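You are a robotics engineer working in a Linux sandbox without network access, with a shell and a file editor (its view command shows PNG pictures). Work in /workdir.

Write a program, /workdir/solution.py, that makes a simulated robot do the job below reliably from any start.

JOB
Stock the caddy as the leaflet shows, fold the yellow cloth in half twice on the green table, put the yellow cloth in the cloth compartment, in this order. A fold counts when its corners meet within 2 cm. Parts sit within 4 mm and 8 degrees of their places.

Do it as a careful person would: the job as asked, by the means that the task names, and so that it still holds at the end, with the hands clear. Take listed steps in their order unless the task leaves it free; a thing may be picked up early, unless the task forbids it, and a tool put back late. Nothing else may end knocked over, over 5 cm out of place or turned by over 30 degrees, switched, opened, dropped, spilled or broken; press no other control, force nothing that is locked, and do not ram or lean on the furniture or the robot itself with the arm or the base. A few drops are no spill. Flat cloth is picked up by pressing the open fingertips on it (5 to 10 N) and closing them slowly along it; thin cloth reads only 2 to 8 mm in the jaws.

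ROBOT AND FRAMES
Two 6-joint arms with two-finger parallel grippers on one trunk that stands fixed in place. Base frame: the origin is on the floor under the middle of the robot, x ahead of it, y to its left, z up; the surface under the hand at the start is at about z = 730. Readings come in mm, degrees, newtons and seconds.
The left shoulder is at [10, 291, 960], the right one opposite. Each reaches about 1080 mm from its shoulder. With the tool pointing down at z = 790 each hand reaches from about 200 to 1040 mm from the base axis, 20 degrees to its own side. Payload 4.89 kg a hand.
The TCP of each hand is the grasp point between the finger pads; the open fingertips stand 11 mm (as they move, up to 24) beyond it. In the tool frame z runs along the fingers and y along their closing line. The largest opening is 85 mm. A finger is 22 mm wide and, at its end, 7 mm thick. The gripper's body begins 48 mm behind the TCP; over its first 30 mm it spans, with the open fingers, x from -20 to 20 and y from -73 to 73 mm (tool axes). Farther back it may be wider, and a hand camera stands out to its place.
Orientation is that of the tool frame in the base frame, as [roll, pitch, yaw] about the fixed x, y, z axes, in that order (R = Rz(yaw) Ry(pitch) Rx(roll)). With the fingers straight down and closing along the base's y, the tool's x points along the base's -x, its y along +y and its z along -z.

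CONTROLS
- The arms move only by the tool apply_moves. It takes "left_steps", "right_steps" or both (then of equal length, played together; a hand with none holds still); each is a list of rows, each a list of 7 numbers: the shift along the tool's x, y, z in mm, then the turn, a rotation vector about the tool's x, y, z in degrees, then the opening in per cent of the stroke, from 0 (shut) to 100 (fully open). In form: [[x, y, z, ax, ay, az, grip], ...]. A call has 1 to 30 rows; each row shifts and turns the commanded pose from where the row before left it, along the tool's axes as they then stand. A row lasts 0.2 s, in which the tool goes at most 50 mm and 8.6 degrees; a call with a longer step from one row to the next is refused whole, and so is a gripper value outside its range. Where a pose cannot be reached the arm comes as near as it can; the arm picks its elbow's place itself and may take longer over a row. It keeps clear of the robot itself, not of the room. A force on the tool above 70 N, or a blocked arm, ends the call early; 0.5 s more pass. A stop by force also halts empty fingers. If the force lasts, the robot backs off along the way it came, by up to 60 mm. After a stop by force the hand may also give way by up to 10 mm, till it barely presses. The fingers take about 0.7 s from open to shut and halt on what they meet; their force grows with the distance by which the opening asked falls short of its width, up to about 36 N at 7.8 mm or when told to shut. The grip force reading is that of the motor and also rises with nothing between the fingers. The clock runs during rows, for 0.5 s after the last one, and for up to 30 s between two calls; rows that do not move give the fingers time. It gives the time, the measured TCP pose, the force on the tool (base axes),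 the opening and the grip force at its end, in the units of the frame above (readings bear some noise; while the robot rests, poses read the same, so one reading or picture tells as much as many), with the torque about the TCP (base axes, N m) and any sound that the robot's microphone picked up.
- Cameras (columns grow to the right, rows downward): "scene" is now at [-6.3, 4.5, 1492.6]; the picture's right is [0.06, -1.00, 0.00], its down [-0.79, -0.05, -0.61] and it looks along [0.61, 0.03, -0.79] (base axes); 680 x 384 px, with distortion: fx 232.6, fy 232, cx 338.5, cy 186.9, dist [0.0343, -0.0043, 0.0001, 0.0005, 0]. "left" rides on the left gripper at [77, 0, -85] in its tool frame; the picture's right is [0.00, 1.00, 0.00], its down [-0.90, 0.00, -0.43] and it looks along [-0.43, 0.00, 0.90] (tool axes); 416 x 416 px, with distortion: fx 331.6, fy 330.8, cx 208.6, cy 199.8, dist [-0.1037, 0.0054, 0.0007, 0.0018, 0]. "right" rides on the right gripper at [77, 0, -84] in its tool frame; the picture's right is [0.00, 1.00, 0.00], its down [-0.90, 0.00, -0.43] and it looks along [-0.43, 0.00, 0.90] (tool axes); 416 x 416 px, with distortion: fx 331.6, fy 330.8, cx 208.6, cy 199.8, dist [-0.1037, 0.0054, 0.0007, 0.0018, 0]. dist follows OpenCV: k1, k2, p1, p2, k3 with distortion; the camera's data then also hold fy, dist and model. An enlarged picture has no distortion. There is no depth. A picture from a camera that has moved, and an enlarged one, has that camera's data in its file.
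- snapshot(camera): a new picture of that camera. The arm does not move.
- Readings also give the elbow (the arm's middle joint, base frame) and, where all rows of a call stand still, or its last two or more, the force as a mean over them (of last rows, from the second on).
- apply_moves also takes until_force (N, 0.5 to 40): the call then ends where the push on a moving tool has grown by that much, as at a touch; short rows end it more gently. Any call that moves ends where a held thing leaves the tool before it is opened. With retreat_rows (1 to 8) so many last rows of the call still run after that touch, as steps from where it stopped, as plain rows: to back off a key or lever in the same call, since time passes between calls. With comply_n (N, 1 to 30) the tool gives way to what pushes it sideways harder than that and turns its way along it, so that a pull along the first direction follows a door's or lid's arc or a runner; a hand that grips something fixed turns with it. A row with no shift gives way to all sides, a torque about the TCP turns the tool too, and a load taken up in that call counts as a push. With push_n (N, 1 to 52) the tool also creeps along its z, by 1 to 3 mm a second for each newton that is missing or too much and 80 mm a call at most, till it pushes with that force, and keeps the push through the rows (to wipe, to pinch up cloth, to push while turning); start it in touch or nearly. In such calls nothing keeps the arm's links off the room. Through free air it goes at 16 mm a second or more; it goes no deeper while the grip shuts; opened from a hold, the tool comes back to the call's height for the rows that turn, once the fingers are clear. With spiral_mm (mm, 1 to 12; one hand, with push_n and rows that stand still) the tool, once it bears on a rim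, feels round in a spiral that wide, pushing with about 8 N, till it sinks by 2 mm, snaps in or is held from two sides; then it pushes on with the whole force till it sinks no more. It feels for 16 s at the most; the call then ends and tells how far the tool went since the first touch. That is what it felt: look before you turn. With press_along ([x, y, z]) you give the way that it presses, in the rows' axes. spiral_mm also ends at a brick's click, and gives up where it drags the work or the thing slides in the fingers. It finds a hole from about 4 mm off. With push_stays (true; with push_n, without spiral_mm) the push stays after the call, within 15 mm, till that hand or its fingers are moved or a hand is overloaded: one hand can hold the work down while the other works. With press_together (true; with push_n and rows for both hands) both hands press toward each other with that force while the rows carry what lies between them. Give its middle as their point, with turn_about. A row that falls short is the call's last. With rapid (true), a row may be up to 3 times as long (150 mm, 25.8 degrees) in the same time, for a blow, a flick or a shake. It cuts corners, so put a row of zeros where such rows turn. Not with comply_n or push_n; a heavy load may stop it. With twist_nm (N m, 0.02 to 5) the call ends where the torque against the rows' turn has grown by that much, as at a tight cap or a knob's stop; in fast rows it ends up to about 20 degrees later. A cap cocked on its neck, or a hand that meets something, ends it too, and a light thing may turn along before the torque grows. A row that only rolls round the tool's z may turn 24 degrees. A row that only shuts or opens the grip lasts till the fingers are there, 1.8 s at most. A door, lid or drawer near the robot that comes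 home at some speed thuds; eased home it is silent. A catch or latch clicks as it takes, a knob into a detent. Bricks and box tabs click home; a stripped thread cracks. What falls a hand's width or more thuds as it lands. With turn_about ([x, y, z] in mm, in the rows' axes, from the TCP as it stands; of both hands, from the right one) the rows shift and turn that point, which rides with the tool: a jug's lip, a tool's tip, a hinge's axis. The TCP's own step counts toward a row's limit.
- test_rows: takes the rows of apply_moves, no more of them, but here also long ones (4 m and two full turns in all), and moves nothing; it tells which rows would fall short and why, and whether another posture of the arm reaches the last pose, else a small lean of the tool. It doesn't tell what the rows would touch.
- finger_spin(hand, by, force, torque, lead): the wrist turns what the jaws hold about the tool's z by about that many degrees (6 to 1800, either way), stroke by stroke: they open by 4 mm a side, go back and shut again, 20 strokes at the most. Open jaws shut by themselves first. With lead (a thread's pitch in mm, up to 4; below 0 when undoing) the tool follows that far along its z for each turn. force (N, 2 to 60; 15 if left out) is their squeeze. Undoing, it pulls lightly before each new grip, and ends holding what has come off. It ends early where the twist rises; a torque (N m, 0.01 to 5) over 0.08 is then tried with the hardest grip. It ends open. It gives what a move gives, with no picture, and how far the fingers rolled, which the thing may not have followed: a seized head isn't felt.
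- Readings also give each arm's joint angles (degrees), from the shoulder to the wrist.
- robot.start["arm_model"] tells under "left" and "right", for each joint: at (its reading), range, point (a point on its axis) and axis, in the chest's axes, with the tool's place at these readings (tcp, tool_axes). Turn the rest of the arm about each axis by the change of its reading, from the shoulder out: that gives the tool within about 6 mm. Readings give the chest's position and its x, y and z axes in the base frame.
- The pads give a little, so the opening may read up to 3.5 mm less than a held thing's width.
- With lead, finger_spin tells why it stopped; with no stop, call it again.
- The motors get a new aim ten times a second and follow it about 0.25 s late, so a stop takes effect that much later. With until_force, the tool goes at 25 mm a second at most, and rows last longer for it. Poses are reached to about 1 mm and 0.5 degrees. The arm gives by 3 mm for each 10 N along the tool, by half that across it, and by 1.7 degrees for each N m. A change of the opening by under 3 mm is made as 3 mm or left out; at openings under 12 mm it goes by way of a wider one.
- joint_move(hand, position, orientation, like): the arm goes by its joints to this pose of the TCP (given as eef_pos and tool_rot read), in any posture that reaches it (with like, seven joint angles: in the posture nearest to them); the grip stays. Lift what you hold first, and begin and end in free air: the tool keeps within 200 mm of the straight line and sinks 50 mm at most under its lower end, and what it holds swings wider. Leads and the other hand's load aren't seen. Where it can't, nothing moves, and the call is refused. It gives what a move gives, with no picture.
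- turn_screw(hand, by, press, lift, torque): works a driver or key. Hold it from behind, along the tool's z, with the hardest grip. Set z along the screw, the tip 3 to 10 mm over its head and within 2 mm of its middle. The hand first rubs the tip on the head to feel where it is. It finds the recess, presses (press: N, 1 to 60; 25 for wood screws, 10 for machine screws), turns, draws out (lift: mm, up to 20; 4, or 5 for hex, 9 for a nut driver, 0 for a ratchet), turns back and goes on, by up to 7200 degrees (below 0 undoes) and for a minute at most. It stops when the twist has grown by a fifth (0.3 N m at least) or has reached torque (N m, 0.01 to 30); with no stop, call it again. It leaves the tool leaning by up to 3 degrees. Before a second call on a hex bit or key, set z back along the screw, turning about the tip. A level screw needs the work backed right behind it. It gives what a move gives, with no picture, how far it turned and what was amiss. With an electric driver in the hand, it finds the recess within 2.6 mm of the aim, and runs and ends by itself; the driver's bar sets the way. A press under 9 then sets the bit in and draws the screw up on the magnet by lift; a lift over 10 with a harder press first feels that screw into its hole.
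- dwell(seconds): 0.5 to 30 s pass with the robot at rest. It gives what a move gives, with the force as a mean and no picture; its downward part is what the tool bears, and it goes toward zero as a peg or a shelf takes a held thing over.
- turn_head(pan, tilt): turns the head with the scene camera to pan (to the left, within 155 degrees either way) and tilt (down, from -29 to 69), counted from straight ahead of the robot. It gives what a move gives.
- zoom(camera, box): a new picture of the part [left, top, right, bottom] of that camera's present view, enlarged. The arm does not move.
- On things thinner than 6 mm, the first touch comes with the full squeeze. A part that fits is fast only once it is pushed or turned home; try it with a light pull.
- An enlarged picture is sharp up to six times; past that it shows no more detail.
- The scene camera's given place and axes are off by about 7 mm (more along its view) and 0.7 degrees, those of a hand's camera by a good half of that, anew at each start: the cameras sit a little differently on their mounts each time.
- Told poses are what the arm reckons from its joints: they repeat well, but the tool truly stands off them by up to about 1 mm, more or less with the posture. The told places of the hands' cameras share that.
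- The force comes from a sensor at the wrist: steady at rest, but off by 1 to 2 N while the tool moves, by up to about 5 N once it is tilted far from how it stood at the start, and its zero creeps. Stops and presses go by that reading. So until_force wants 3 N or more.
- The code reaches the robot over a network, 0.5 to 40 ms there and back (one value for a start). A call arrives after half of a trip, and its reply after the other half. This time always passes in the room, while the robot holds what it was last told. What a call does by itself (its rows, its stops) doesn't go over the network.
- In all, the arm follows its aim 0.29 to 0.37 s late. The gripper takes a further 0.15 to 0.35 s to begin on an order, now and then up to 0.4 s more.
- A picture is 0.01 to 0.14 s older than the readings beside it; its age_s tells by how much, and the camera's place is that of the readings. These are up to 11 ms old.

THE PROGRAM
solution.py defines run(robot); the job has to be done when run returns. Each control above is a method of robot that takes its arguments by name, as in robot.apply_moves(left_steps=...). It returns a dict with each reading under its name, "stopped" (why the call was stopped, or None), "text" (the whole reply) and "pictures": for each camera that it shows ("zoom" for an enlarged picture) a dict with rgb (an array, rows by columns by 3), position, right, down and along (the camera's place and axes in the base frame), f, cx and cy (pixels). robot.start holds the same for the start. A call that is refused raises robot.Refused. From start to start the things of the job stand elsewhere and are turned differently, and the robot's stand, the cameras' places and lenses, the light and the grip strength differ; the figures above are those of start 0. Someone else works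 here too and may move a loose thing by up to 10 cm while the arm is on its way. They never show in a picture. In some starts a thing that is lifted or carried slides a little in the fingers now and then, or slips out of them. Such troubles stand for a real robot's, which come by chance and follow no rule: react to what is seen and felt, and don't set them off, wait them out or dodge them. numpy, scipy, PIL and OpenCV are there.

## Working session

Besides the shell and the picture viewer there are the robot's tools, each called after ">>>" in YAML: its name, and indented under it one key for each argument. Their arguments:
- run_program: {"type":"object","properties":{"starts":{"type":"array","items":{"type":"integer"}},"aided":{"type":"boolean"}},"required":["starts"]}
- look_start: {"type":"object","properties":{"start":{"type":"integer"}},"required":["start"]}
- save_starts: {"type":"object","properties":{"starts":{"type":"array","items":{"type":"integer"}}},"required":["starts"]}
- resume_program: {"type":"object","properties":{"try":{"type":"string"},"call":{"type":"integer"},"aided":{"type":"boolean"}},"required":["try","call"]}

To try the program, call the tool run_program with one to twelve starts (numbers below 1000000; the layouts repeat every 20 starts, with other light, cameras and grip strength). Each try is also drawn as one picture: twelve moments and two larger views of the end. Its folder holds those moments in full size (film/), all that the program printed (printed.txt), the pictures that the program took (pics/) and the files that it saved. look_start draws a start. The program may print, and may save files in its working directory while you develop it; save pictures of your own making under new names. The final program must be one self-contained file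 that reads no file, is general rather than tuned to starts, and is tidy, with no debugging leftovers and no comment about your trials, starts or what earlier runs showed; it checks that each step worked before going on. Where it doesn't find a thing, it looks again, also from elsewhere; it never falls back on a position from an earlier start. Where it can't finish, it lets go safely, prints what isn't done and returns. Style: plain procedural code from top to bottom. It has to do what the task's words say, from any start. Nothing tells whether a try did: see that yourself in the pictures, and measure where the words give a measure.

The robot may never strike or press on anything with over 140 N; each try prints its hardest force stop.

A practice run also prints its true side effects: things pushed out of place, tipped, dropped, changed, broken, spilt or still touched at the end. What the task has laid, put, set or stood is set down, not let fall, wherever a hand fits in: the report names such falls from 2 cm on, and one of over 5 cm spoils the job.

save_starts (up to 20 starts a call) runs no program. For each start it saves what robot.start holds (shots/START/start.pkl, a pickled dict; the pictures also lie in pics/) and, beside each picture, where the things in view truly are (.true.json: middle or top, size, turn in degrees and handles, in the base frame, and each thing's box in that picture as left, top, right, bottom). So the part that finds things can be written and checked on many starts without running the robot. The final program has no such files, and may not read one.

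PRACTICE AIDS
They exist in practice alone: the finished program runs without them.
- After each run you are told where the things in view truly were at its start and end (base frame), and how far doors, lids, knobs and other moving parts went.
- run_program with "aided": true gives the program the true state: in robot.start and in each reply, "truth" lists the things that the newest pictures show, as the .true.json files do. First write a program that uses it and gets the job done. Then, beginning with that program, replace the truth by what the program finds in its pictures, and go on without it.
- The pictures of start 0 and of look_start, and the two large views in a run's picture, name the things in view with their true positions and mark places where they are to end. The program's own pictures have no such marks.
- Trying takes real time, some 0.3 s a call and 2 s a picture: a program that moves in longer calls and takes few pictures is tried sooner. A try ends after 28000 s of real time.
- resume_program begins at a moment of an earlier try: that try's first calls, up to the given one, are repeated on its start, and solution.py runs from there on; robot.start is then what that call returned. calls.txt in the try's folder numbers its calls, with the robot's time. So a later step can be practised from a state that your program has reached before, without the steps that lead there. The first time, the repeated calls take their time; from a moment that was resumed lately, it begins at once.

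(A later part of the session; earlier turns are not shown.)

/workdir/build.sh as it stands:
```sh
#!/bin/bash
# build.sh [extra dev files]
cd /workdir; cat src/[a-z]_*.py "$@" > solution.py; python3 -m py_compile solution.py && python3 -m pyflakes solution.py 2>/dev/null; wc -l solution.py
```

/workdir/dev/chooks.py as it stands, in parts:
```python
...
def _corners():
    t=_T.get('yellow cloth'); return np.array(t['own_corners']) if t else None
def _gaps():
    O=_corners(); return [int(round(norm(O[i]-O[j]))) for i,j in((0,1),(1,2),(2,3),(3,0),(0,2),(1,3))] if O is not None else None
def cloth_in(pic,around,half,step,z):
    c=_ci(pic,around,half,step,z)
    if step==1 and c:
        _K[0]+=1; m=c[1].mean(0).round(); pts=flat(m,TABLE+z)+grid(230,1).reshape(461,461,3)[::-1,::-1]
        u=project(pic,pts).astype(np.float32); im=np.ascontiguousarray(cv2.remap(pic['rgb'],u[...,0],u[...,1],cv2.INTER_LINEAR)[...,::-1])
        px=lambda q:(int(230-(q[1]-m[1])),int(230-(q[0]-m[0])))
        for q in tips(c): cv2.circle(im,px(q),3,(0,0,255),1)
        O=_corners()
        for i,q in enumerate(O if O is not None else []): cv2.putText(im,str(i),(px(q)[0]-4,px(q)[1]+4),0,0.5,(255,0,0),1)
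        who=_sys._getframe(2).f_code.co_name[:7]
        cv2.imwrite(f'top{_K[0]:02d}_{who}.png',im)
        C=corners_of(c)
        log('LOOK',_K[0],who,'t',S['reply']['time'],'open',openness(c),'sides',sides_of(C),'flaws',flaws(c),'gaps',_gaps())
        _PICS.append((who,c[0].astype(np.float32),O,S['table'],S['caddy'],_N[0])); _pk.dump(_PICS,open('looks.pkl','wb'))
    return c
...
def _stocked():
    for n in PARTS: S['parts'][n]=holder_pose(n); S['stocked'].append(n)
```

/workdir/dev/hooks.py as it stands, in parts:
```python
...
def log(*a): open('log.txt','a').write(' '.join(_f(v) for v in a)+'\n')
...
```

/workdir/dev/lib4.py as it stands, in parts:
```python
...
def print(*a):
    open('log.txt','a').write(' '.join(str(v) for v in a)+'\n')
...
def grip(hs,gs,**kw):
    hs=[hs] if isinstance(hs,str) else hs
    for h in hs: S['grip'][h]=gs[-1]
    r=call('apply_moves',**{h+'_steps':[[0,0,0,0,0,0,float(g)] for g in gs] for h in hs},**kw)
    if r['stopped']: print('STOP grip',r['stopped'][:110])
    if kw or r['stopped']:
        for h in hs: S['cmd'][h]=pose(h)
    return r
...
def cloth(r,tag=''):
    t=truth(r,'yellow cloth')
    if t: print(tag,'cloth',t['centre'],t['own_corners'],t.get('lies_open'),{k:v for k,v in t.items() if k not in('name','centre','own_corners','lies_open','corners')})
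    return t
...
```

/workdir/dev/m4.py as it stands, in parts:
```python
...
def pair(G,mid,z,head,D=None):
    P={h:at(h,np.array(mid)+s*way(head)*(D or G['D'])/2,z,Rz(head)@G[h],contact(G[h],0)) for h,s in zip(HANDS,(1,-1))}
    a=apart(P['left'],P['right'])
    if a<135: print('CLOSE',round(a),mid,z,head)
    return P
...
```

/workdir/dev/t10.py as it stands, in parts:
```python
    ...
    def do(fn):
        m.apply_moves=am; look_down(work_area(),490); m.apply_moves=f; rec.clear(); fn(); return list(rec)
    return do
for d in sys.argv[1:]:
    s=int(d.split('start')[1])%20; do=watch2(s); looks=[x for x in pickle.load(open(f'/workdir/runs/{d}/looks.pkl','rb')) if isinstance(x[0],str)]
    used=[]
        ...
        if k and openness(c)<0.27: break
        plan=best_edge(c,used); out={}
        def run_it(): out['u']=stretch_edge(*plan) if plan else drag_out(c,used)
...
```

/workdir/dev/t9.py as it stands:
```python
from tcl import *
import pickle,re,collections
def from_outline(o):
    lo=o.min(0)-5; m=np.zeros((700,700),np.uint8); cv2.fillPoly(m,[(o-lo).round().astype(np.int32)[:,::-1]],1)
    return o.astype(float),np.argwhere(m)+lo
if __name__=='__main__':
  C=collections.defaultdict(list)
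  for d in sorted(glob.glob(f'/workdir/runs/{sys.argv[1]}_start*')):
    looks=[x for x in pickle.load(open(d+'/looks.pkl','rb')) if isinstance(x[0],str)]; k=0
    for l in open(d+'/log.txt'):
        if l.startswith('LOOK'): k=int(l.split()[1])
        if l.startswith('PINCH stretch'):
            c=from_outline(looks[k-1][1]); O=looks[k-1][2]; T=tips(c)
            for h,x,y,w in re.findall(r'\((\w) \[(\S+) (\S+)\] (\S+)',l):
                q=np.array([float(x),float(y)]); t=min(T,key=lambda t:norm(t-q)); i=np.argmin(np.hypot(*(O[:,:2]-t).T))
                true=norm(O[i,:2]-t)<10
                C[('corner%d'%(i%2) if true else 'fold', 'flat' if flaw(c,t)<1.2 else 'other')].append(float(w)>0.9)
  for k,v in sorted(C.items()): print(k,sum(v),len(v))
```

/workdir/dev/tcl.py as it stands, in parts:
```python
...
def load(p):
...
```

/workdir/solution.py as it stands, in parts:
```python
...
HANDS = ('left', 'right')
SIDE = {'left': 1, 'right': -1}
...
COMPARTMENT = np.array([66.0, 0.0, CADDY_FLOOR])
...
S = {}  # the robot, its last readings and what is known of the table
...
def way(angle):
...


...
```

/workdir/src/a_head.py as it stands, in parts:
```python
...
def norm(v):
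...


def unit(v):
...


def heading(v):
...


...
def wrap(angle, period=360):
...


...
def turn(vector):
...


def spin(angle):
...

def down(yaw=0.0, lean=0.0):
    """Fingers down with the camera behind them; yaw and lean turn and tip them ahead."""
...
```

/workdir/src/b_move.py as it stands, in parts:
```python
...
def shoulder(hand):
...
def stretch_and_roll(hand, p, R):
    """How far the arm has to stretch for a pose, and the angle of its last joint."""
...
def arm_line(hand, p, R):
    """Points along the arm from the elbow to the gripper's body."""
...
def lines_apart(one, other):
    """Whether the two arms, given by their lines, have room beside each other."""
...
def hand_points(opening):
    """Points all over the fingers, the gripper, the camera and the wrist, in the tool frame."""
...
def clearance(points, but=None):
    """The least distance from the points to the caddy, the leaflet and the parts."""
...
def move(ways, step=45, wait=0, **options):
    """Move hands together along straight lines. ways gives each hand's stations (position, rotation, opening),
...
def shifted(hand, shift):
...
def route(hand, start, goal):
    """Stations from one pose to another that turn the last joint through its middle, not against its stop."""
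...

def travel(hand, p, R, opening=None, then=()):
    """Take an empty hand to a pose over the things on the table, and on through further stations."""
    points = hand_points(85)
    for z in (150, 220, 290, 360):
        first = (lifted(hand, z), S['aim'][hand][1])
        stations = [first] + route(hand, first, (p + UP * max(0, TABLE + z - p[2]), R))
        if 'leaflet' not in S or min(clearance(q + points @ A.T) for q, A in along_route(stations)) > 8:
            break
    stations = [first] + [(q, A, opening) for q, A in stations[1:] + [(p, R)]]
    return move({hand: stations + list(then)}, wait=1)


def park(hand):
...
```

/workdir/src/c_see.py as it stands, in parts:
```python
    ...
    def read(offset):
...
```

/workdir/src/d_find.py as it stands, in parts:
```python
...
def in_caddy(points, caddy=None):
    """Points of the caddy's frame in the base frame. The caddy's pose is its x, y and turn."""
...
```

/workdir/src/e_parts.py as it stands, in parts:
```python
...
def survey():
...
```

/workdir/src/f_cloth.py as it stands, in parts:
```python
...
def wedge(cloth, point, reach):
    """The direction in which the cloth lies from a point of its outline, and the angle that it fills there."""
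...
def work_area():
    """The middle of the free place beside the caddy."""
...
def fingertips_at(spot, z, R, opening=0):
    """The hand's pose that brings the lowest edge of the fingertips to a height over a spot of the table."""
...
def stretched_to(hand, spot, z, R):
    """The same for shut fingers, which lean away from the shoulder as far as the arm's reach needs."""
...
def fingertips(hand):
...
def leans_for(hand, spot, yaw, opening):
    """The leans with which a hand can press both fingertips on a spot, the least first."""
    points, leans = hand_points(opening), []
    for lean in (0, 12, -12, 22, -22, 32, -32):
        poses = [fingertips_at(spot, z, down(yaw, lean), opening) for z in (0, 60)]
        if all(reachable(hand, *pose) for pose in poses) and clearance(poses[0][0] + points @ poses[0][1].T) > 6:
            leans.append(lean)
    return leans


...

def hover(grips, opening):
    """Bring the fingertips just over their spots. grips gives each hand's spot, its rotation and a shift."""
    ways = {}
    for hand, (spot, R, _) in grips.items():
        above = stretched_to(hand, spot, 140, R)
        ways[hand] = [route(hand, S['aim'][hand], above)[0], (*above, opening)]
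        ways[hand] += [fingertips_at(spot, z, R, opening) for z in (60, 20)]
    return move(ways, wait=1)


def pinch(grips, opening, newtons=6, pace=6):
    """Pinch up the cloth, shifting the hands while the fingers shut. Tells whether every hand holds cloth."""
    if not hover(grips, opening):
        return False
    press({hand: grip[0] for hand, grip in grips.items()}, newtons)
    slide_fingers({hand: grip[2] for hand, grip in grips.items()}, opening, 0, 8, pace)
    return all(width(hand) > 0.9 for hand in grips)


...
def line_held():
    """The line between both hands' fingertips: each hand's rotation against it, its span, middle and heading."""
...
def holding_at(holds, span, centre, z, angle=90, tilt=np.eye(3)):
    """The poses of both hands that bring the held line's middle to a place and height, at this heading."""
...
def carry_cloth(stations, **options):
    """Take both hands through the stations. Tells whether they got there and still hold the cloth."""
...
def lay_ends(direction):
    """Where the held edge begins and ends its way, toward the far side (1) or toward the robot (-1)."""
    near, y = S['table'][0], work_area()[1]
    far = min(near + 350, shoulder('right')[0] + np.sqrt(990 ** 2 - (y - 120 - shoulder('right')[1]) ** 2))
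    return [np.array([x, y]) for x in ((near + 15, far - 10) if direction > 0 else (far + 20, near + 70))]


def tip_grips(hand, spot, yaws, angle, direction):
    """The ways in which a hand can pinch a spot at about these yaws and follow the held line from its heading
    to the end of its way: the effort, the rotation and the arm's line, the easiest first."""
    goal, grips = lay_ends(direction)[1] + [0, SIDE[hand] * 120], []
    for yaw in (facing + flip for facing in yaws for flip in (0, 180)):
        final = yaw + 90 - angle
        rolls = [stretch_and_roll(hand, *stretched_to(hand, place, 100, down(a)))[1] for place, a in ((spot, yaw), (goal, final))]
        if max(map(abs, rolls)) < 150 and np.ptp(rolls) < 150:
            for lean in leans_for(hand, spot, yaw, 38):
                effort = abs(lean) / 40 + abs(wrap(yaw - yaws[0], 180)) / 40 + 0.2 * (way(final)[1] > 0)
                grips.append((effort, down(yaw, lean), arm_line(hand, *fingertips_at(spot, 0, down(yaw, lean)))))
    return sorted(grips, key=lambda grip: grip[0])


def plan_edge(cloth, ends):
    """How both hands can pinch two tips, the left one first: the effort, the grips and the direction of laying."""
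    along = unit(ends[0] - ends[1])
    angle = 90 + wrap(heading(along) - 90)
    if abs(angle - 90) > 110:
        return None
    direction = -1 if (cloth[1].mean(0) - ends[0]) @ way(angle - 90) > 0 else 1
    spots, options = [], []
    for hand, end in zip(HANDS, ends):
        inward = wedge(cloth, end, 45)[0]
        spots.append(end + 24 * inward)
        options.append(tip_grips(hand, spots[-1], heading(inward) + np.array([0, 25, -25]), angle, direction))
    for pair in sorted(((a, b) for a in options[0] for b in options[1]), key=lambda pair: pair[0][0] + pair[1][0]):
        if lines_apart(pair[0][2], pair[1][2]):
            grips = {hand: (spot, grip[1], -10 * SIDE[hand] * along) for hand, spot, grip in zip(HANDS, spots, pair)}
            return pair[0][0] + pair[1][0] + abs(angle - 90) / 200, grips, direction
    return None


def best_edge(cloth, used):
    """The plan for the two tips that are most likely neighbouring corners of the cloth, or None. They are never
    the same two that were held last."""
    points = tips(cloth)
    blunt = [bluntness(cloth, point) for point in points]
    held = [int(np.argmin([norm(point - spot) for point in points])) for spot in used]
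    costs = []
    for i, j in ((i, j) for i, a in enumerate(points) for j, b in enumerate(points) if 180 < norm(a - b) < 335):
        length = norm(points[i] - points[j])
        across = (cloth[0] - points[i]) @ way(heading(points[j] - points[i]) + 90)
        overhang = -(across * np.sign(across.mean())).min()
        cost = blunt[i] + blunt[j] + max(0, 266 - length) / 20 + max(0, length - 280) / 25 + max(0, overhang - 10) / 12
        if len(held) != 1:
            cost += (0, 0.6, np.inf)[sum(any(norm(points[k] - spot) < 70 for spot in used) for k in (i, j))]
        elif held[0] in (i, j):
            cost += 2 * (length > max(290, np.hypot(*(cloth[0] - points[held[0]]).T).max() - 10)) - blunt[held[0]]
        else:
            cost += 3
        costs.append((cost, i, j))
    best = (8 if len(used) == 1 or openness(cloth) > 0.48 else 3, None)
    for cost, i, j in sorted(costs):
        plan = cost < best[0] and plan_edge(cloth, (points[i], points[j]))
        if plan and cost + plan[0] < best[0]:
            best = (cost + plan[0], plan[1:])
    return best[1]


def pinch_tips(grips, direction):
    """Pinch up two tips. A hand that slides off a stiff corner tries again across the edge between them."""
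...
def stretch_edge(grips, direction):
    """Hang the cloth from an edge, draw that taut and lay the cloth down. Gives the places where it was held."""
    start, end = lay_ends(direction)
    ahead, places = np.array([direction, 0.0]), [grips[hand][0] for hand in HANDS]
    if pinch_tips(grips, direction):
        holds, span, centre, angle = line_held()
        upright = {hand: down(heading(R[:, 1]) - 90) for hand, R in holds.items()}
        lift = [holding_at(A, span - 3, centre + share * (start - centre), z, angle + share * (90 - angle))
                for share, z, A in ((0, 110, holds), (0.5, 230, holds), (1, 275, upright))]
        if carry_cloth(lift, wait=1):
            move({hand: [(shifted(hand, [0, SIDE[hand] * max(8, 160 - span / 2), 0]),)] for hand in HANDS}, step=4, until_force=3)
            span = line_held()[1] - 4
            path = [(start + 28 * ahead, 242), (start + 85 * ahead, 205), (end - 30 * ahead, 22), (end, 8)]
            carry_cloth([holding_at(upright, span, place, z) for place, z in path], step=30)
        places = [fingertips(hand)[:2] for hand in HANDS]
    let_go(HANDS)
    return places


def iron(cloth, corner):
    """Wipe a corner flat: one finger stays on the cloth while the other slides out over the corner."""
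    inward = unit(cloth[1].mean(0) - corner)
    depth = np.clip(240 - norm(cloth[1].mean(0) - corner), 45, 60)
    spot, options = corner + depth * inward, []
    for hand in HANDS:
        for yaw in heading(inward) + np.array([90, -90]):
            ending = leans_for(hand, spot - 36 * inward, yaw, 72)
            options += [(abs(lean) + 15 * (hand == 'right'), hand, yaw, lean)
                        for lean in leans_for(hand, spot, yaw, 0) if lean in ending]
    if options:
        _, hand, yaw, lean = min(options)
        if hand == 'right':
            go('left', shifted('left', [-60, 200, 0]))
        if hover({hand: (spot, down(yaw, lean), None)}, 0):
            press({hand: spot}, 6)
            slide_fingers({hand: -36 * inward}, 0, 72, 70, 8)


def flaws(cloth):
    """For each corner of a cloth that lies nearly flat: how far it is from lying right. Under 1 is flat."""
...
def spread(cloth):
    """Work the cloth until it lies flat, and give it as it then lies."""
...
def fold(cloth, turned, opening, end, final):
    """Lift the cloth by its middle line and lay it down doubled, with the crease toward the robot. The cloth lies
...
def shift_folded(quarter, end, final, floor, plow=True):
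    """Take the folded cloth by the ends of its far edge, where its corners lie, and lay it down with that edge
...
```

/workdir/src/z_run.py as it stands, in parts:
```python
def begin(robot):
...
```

```bash
cd /workdir && python3 - <<'E'
s=open('src/f_cloth.py').read()
old=s[s.index("def hover(grips, opening):"):s.index("def pinch(grips")]
new='''def approach(hand, spot, R, opening):
    """The stations that bring the fingertips just over a spot."""
    above = stretched_to(hand, spot, 140, R)
    return [route(hand, S['aim'][hand], above)[0], (*above, opening)] + [fingertips_at(spot, z, R, opening) for z in (60, 20)]


'''
s=s.replace(old,new)
s=s.replace("""    if not hover(grips, opening):
        return False
""","""    if not move({hand: approach(hand, *grip[:2], opening) for hand, grip in grips.items()}, wait=1):
        return False
""")
s=s.replace("if hover({hand: (spot, down(yaw, lean), None)}, 0):","if move({hand: approach(hand, spot, down(yaw, lean), 0)}, wait=1):")
old=s[s.index("        if lines_apart(pair[0][2], pair[1][2]):"):s.index("def best_edge")]
new='''        grips = {hand: (spot, grip[1], -10 * SIDE[hand] * along) for hand, spot, grip in zip(HANDS, spots, pair)}
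        if lines_apart(pair[0][2], pair[1][2]) and ways_apart({hand: approach(hand, *grips[hand][:2], 38) for hand in HANDS}):
            return pair[0][0] + pair[1][0] + abs(angle - 90) / 200, grips, direction
    return None


'''
s=s.replace(old,new)
old=s[s.index("    near, y = S['table'][0], work_area()[1]"):s.index("def tip_grips")]
new='''    near, y = S['table'][0], work_area()[1] + 20
    far = min(near + 350, shoulder('right')[0] + np.sqrt(990 ** 2 - (y - 120 - shoulder('right')[1]) ** 2))
    return [np.array([x, y]) for x in ((near + 15, far - 10) if direction > 0 else (far + 20, max(near + 35, far - 280)))]


'''
s=s.replace(old,new)
open('src/f_cloth.py','w').write(s)
s=open('src/b_move.py').read()
old="def travel(hand, p, R, opening=None, then=()):"
new='''def ways_apart(ways):
    """Whether both arms have room beside each other as they go through their stations together."""
    for share in np.arange(0.25, len(ways['left']), 0.25):
        lines = []
        for hand in HANDS:
            (p0, R0), (p1, R1) = (station[:2] for station in ([S['aim'][hand]] + ways[hand])[int(share):int(share) + 2])
            rotation = Rotation.from_matrix(R0.T @ R1).as_rotvec(degrees=True)
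            lines.append(arm_line(hand, p0 + share % 1 * (p1 - p0), R0 @ turn(share % 1 * rotation)))
        if not lines_apart(*lines):
            return False
    return True


'''+old
s=s.replace(old,new)
open('src/b_move.py','w').write(s)
E
cd dev; python3 - <<'E'
s=open('t10.py').read()
s=s.replace("plan=best_edge(c,used); out={}","do(lambda:0); t0=time.process_time(); plan=best_edge(c,used); dt=time.process_time()-t0; out={}; N.append((dt,plan and heading(plan[0]['left'][0]-plan[0]['right'][0])))")
s=s.replace("for d in sys.argv[1:]:","N=[]\nfor d in sys.argv[1:]:")
s+="print('dt',np.round([n[0] for n in N],1),'ang',[n[1] and int(n[1]) for n in N])\n"
open('t10.py','w').write(s)
E
ls -d ../runs/025*; time python3 t10.py 025_start0 025_start1 025_start11 025_start9 025_start18 025_start13 2>&1 | tail -60
```

```text
../runs/025_start0
../runs/025_start1
../runs/025_start11
../runs/025_start13
../runs/025_start17
../runs/025_start18
../runs/025_start2
../runs/025_start3
../runs/025_start4
../runs/025_start5
../runs/025_start7
../runs/025_start9
start0 9 edge -1 ang 90 | clear 7 press:1194/2of4 right contact spray can [-44. 152.  22.] cam -127
start0 10 edge -1 ang 2 apart 110 carry_cloth:1254/3of16
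start1 3 edge +1 ang 106 | clear 7 carry_cloth:1254/16of17 right caddy [145. 156.  32.] cam 119
start1 5 edge +1 ang 19 apart 122 carry_cloth:1254/2of14 | clear 0 carry_cloth:1254/16of17 right caddy [145. 156.  32.] cam -52
start1 9 edge +1 ang 18 | clear 7 carry_cloth:1254/16of17 right caddy [145. 156.  32.] cam -62
start11 2 edge +1 ang 65 | clear 7 carry_cloth:1254/16of17 right caddy [145. 156.  32.] cam 121
start9 4 edge -1 ang 150 apart 130 carry_cloth:1254/2of14
start9 5 edge +1 ang 82 apart 125 slide_fingers:1211/0of4
start9 7 edge +1 ang -2 | clear 9 carry_cloth:1254/16of17 right caddy [142. 155.  32.] cam -46
start9 10 edge +1 ang -3 | clear 5 carry_cloth:1254/16of17 right caddy [142. 155.  32.] cam -40
start18 2 edge -1 ang 106 apart 130 slide_fingers:1211/0of4
dt [0.  0.2 0.3 0.2 0.2 0.5 0.8 0.8 0.5 0.4 0.  0.2 0.3 0.2 0.4 0.2 0.2 0.3
 0.3 0.3 0.  0.2 0.4 0.3 0.2 0.5 0.3 0.2 0.  0.2 0.3 0.3 0.7 0.4 0.8 0.5
 0.2 0.6 0.  0.2 0.  0.3 0.3 0.7 0.3 0.2 1.1 0.7 0.  0.2 0.  0.2 0.  0.3
 0.  0.4 0.  0.2] ang [None, 99, 119, 32, 34, 87, 2, 3, 90, 2, None, 102, 106, 87, 19, 92, 90, 90, 18, 89, None, 65, 50, 48, 88, 88, 87, 90, None, 81, 50, 150, 82, 82, -2, 86, 86, -3, None, 106, None, 79, 100, 94, 89, 90, 90, 91, None, 98, None, 98, None, 96, None, 110, None, 76]
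real	0m48.441s
user	0m48.348s
sys	0m0.192s
```

```bash
cd /workdir && python3 - <<'E'
s=open('src/f_cloth.py').read()
s=s.replace("((near + 15, far - 10) if direction > 0","((near, min(near + 320, far - 10)) if direction > 0")
old=s[s.index("def tip_grips"):s.index("def best_edge")]
new='''def tip_grips(hand, spot, yaws, angle, direction):
    """The ways in which a hand can pinch a spot at about these yaws and follow the held line from its heading
    to the end of its way: the effort, the rotation and the arm's line, the easiest first."""
    goal, grips = lay_ends(direction)[1] + [0, SIDE[hand] * 130], []
    for yaw in (facing + flip for facing in yaws for flip in (0, 180)):
        final = yaw + 90 - angle
        poses = [stretched_to(hand, place, z, down(a)) for place, z, a in ((spot, 100, yaw), (goal, 100, final), (goal, 8, final))]
        rolls = [stretch_and_roll(hand, *pose)[1] for pose in poses]
        if max(map(abs, rolls)) < 150 and np.ptp(rolls) < 150 and clearance(poses[2][0] + hand_points(42) @ poses[2][1].T) > 10:
            for lean in leans_for(hand, spot, yaw, 38):
                effort = abs(lean) / 40 + abs(wrap(yaw - yaws[0], 180)) / 40 + 0.2 * (way(final)[1] > 0)
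                grips.append((effort, down(yaw, lean), arm_line(hand, *fingertips_at(spot, 0, down(yaw, lean)))))
    return sorted(grips, key=lambda grip: grip[0])


def upright(holds):
    return {hand: down(heading(R[:, 1]) - 90) for hand, R in holds.items()}


def hanging_up(holds, span, centre, angle, direction):
    """The stations that lift the held line and bring it square to the start of its way."""
    start = lay_ends(direction)[0]
    return [holding_at(A, span - 3, centre + share * (start - centre), z, angle + share * (90 - angle))
            for share, z, A in ((0, 110, holds), (0.5, 230, holds), (1, 275, upright(holds)))]


def plan_edge(cloth, ends):
    """How both hands can pinch two tips, the left one first: the effort, the grips and the direction of laying."""
    along = unit(ends[0] - ends[1])
    angle = 90 + wrap(heading(along) - 90)
    if abs(angle - 90) > 110:
        return None
    direction = -1 if (cloth[1].mean(0) - ends[0]) @ way(angle - 90) > 0 else 1
    spots, options = [], []
    for hand, end in zip(HANDS, ends):
        inward = wedge(cloth, end, 45)[0]
        spots.append(end + 24 * inward)
        options.append(tip_grips(hand, spots[-1], heading(inward) + np.array([0, 25, -25]), angle, direction))
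    pairs = [(a, b) for a in options[0] for b in options[1] if lines_apart(a[2], b[2])]
    for pair in sorted(pairs, key=lambda pair: pair[0][0] + pair[1][0])[:12]:
        grips = {hand: (spot, grip[1], -10 * SIDE[hand] * along) for hand, spot, grip in zip(HANDS, spots, pair)}
        holds = {hand: spin(-angle) @ grip[1] for hand, grip in grips.items()}
        lift = hanging_up(holds, norm(spots[0] - spots[1]) - 20, np.mean(spots, 0), angle, direction)
        if ways_apart({hand: approach(hand, *grips[hand][:2], 38) + [station[hand] for station in lift] for hand in HANDS}):
            return pair[0][0] + pair[1][0] + abs(angle - 90) / 200, grips, direction
    return None


'''
s=s.replace(old,new)
old=s[s.index("    if pinch_tips(grips, direction):"):s.index("        places = [fingertips(hand)[:2] for hand in HANDS]")]
new='''    if pinch_tips(grips, direction):
        holds, span, centre, angle = line_held()
        if carry_cloth(hanging_up(holds, span, centre, angle, direction), wait=1):
            move({hand: [(shifted(hand, [0, SIDE[hand] * max(8, 160 - span / 2), 0]),)] for hand in HANDS}, step=4, until_force=3)
            span = line_held()[1] - 4
            path = [(start + 28 * ahead, 242), (start + 85 * ahead, 205), (end - 30 * ahead, 22), (end, 8)]
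            carry_cloth([holding_at(upright(holds), span, place, z) for place, z in path], step=30)
'''
s=s.replace(old,new)
s=s.replace("@ poses[0][1].T) > 6:","@ poses[0][1].T) > 10:")
open('src/f_cloth.py','w').write(s)
E
cd dev;  time python3 t10.py 025_start0 025_start1 025_start11 025_start9 025_start18 025_start13 025_start17 025_start4 2>&1 | tail -60
```

```text
start4 10 edge -1 ang 3 apart 128 carry_cloth:1254/3of16
dt [0.  0.2 0.5 0.2 0.3 0.9 0.9 0.7 0.5 0.6 0.  0.3 0.3 0.2 0.3 0.3 0.3 0.3
 0.4 0.3 0.  0.3 0.5 0.5 0.3 0.6 0.3 0.2 0.  0.3 0.4 0.5 0.8 0.6 0.8 0.6
 0.2 0.7 0.  0.2 0.  0.2 0.4 0.8 0.4 0.2 1.2 1.1 0.  0.3 0.  0.3 0.  0.5
 0.  0.4 0.  0.3 0.  0.2 0.3 0.4 0.4 0.4 0.4 0.4 0.4 0.7 0.  0.4 0.  0.3
 0.  0.3 0.5 0.3 0.4 0.9] ang [None, 99, 119, 32, 34, 87, 2, 3, 90, 2, None, 102, 106, 87, 19, 92, 90, 90, 18, 89, None, 65, 50, 48, 88, 88, 87, 90, None, 81, 50, 150, 82, 82, -2, 86, 86, -3, None, 106, None, 79, 100, 94, 89, 90, 90, 90, None, 98, None, 98, None, 96, None, 110, None, 76, None, 75, 66, 66, 66, -1, 0, -2, -3, 99, None, 101, None, 111, None, 103, 19, 88, 107, 3]
real	1m6.870s
user	1m6.770s
sys	0m0.215s
```

```bash
cd /workdir && cat > dev/r_flat.py <<'E'
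def _rel(): 
    O=_corners(); return (O-O.mean(0)).round().astype(int).tolist()
_lac=look_at_cloth
def _capped(*a):
    if S['reply']['time']>430 and not S.get('flat'): raise RuntimeError('dev cap')
    return _lac(*a)
look_at_cloth=_capped
def run(robot):
    begin(robot); survey(); _stocked(); v=int(robot.start['left_eef_pos'][0]*10)%4; log('NOTE variant',v)
    try: cloth=spread(look_at_cloth())
    except RuntimeError as e: log('NOTE',e); return
    S['flat']=True; log('FLAT',S['reply']['time'],_gaps(),flaws(cloth)); W=work_area()
    fold(cloth,0,44,W+[-72,0],132); strip=look_at_cloth(W,4); log('FOLD1',S['reply']['time'],_gaps())
    fold(strip,-48,(38,50)[v%2],W+[-125,-22],90); quarter=look_at_cloth(W,8); log('FOLD2',(38,50)[v%2],S['reply']['time'],_gaps(),_rel())
    shift_folded(quarter,W+[30,-22],90,0,v//2==0); quarter=look_at_cloth(W,8); log('FOLD3 plow',v//2==0,S['reply']['time'],_gaps(),_rel())
    shift_folded(quarter,in_caddy(COMPARTMENT+[66,0,0])[:2],90+S['caddy'][2],6,v//2==1); look_at_cloth(in_caddy(COMPARTMENT)[:2],14)
    log('STOW plow',v//2==1,S['reply']['time'],_gaps(),_rel(),_corners().mean(0)-in_caddy(COMPARTMENT))
    park('left')
E
sed -i 's/_getframe(2).f_code.co_name\[:7\]/_getframe(3).f_code.co_name[:7]/' dev/chooks.py
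./build.sh dev/hooks.py dev/chooks.py dev/r_flat.py; python3 - <<'E'
import pickle
for s in range(20):
    try: st=pickle.load(open(f'/workdir/shots/{s}/start.pkl','rb')); print(s,int(st['left_eef_pos'][0]*10)%4,end='; ')
    except Exception as e: print(s,'none',end='; ')
E
```

```text
1636 solution.py
0 1; 1 0; 2 3; 3 2; 4 0; 5 0; 6 3; 7 1; 8 3; 9 1; 10 1; 11 2; 12 3; 13 3; 14 0; 15 0; 16 3; 17 0; 18 0; 19 3; 
```

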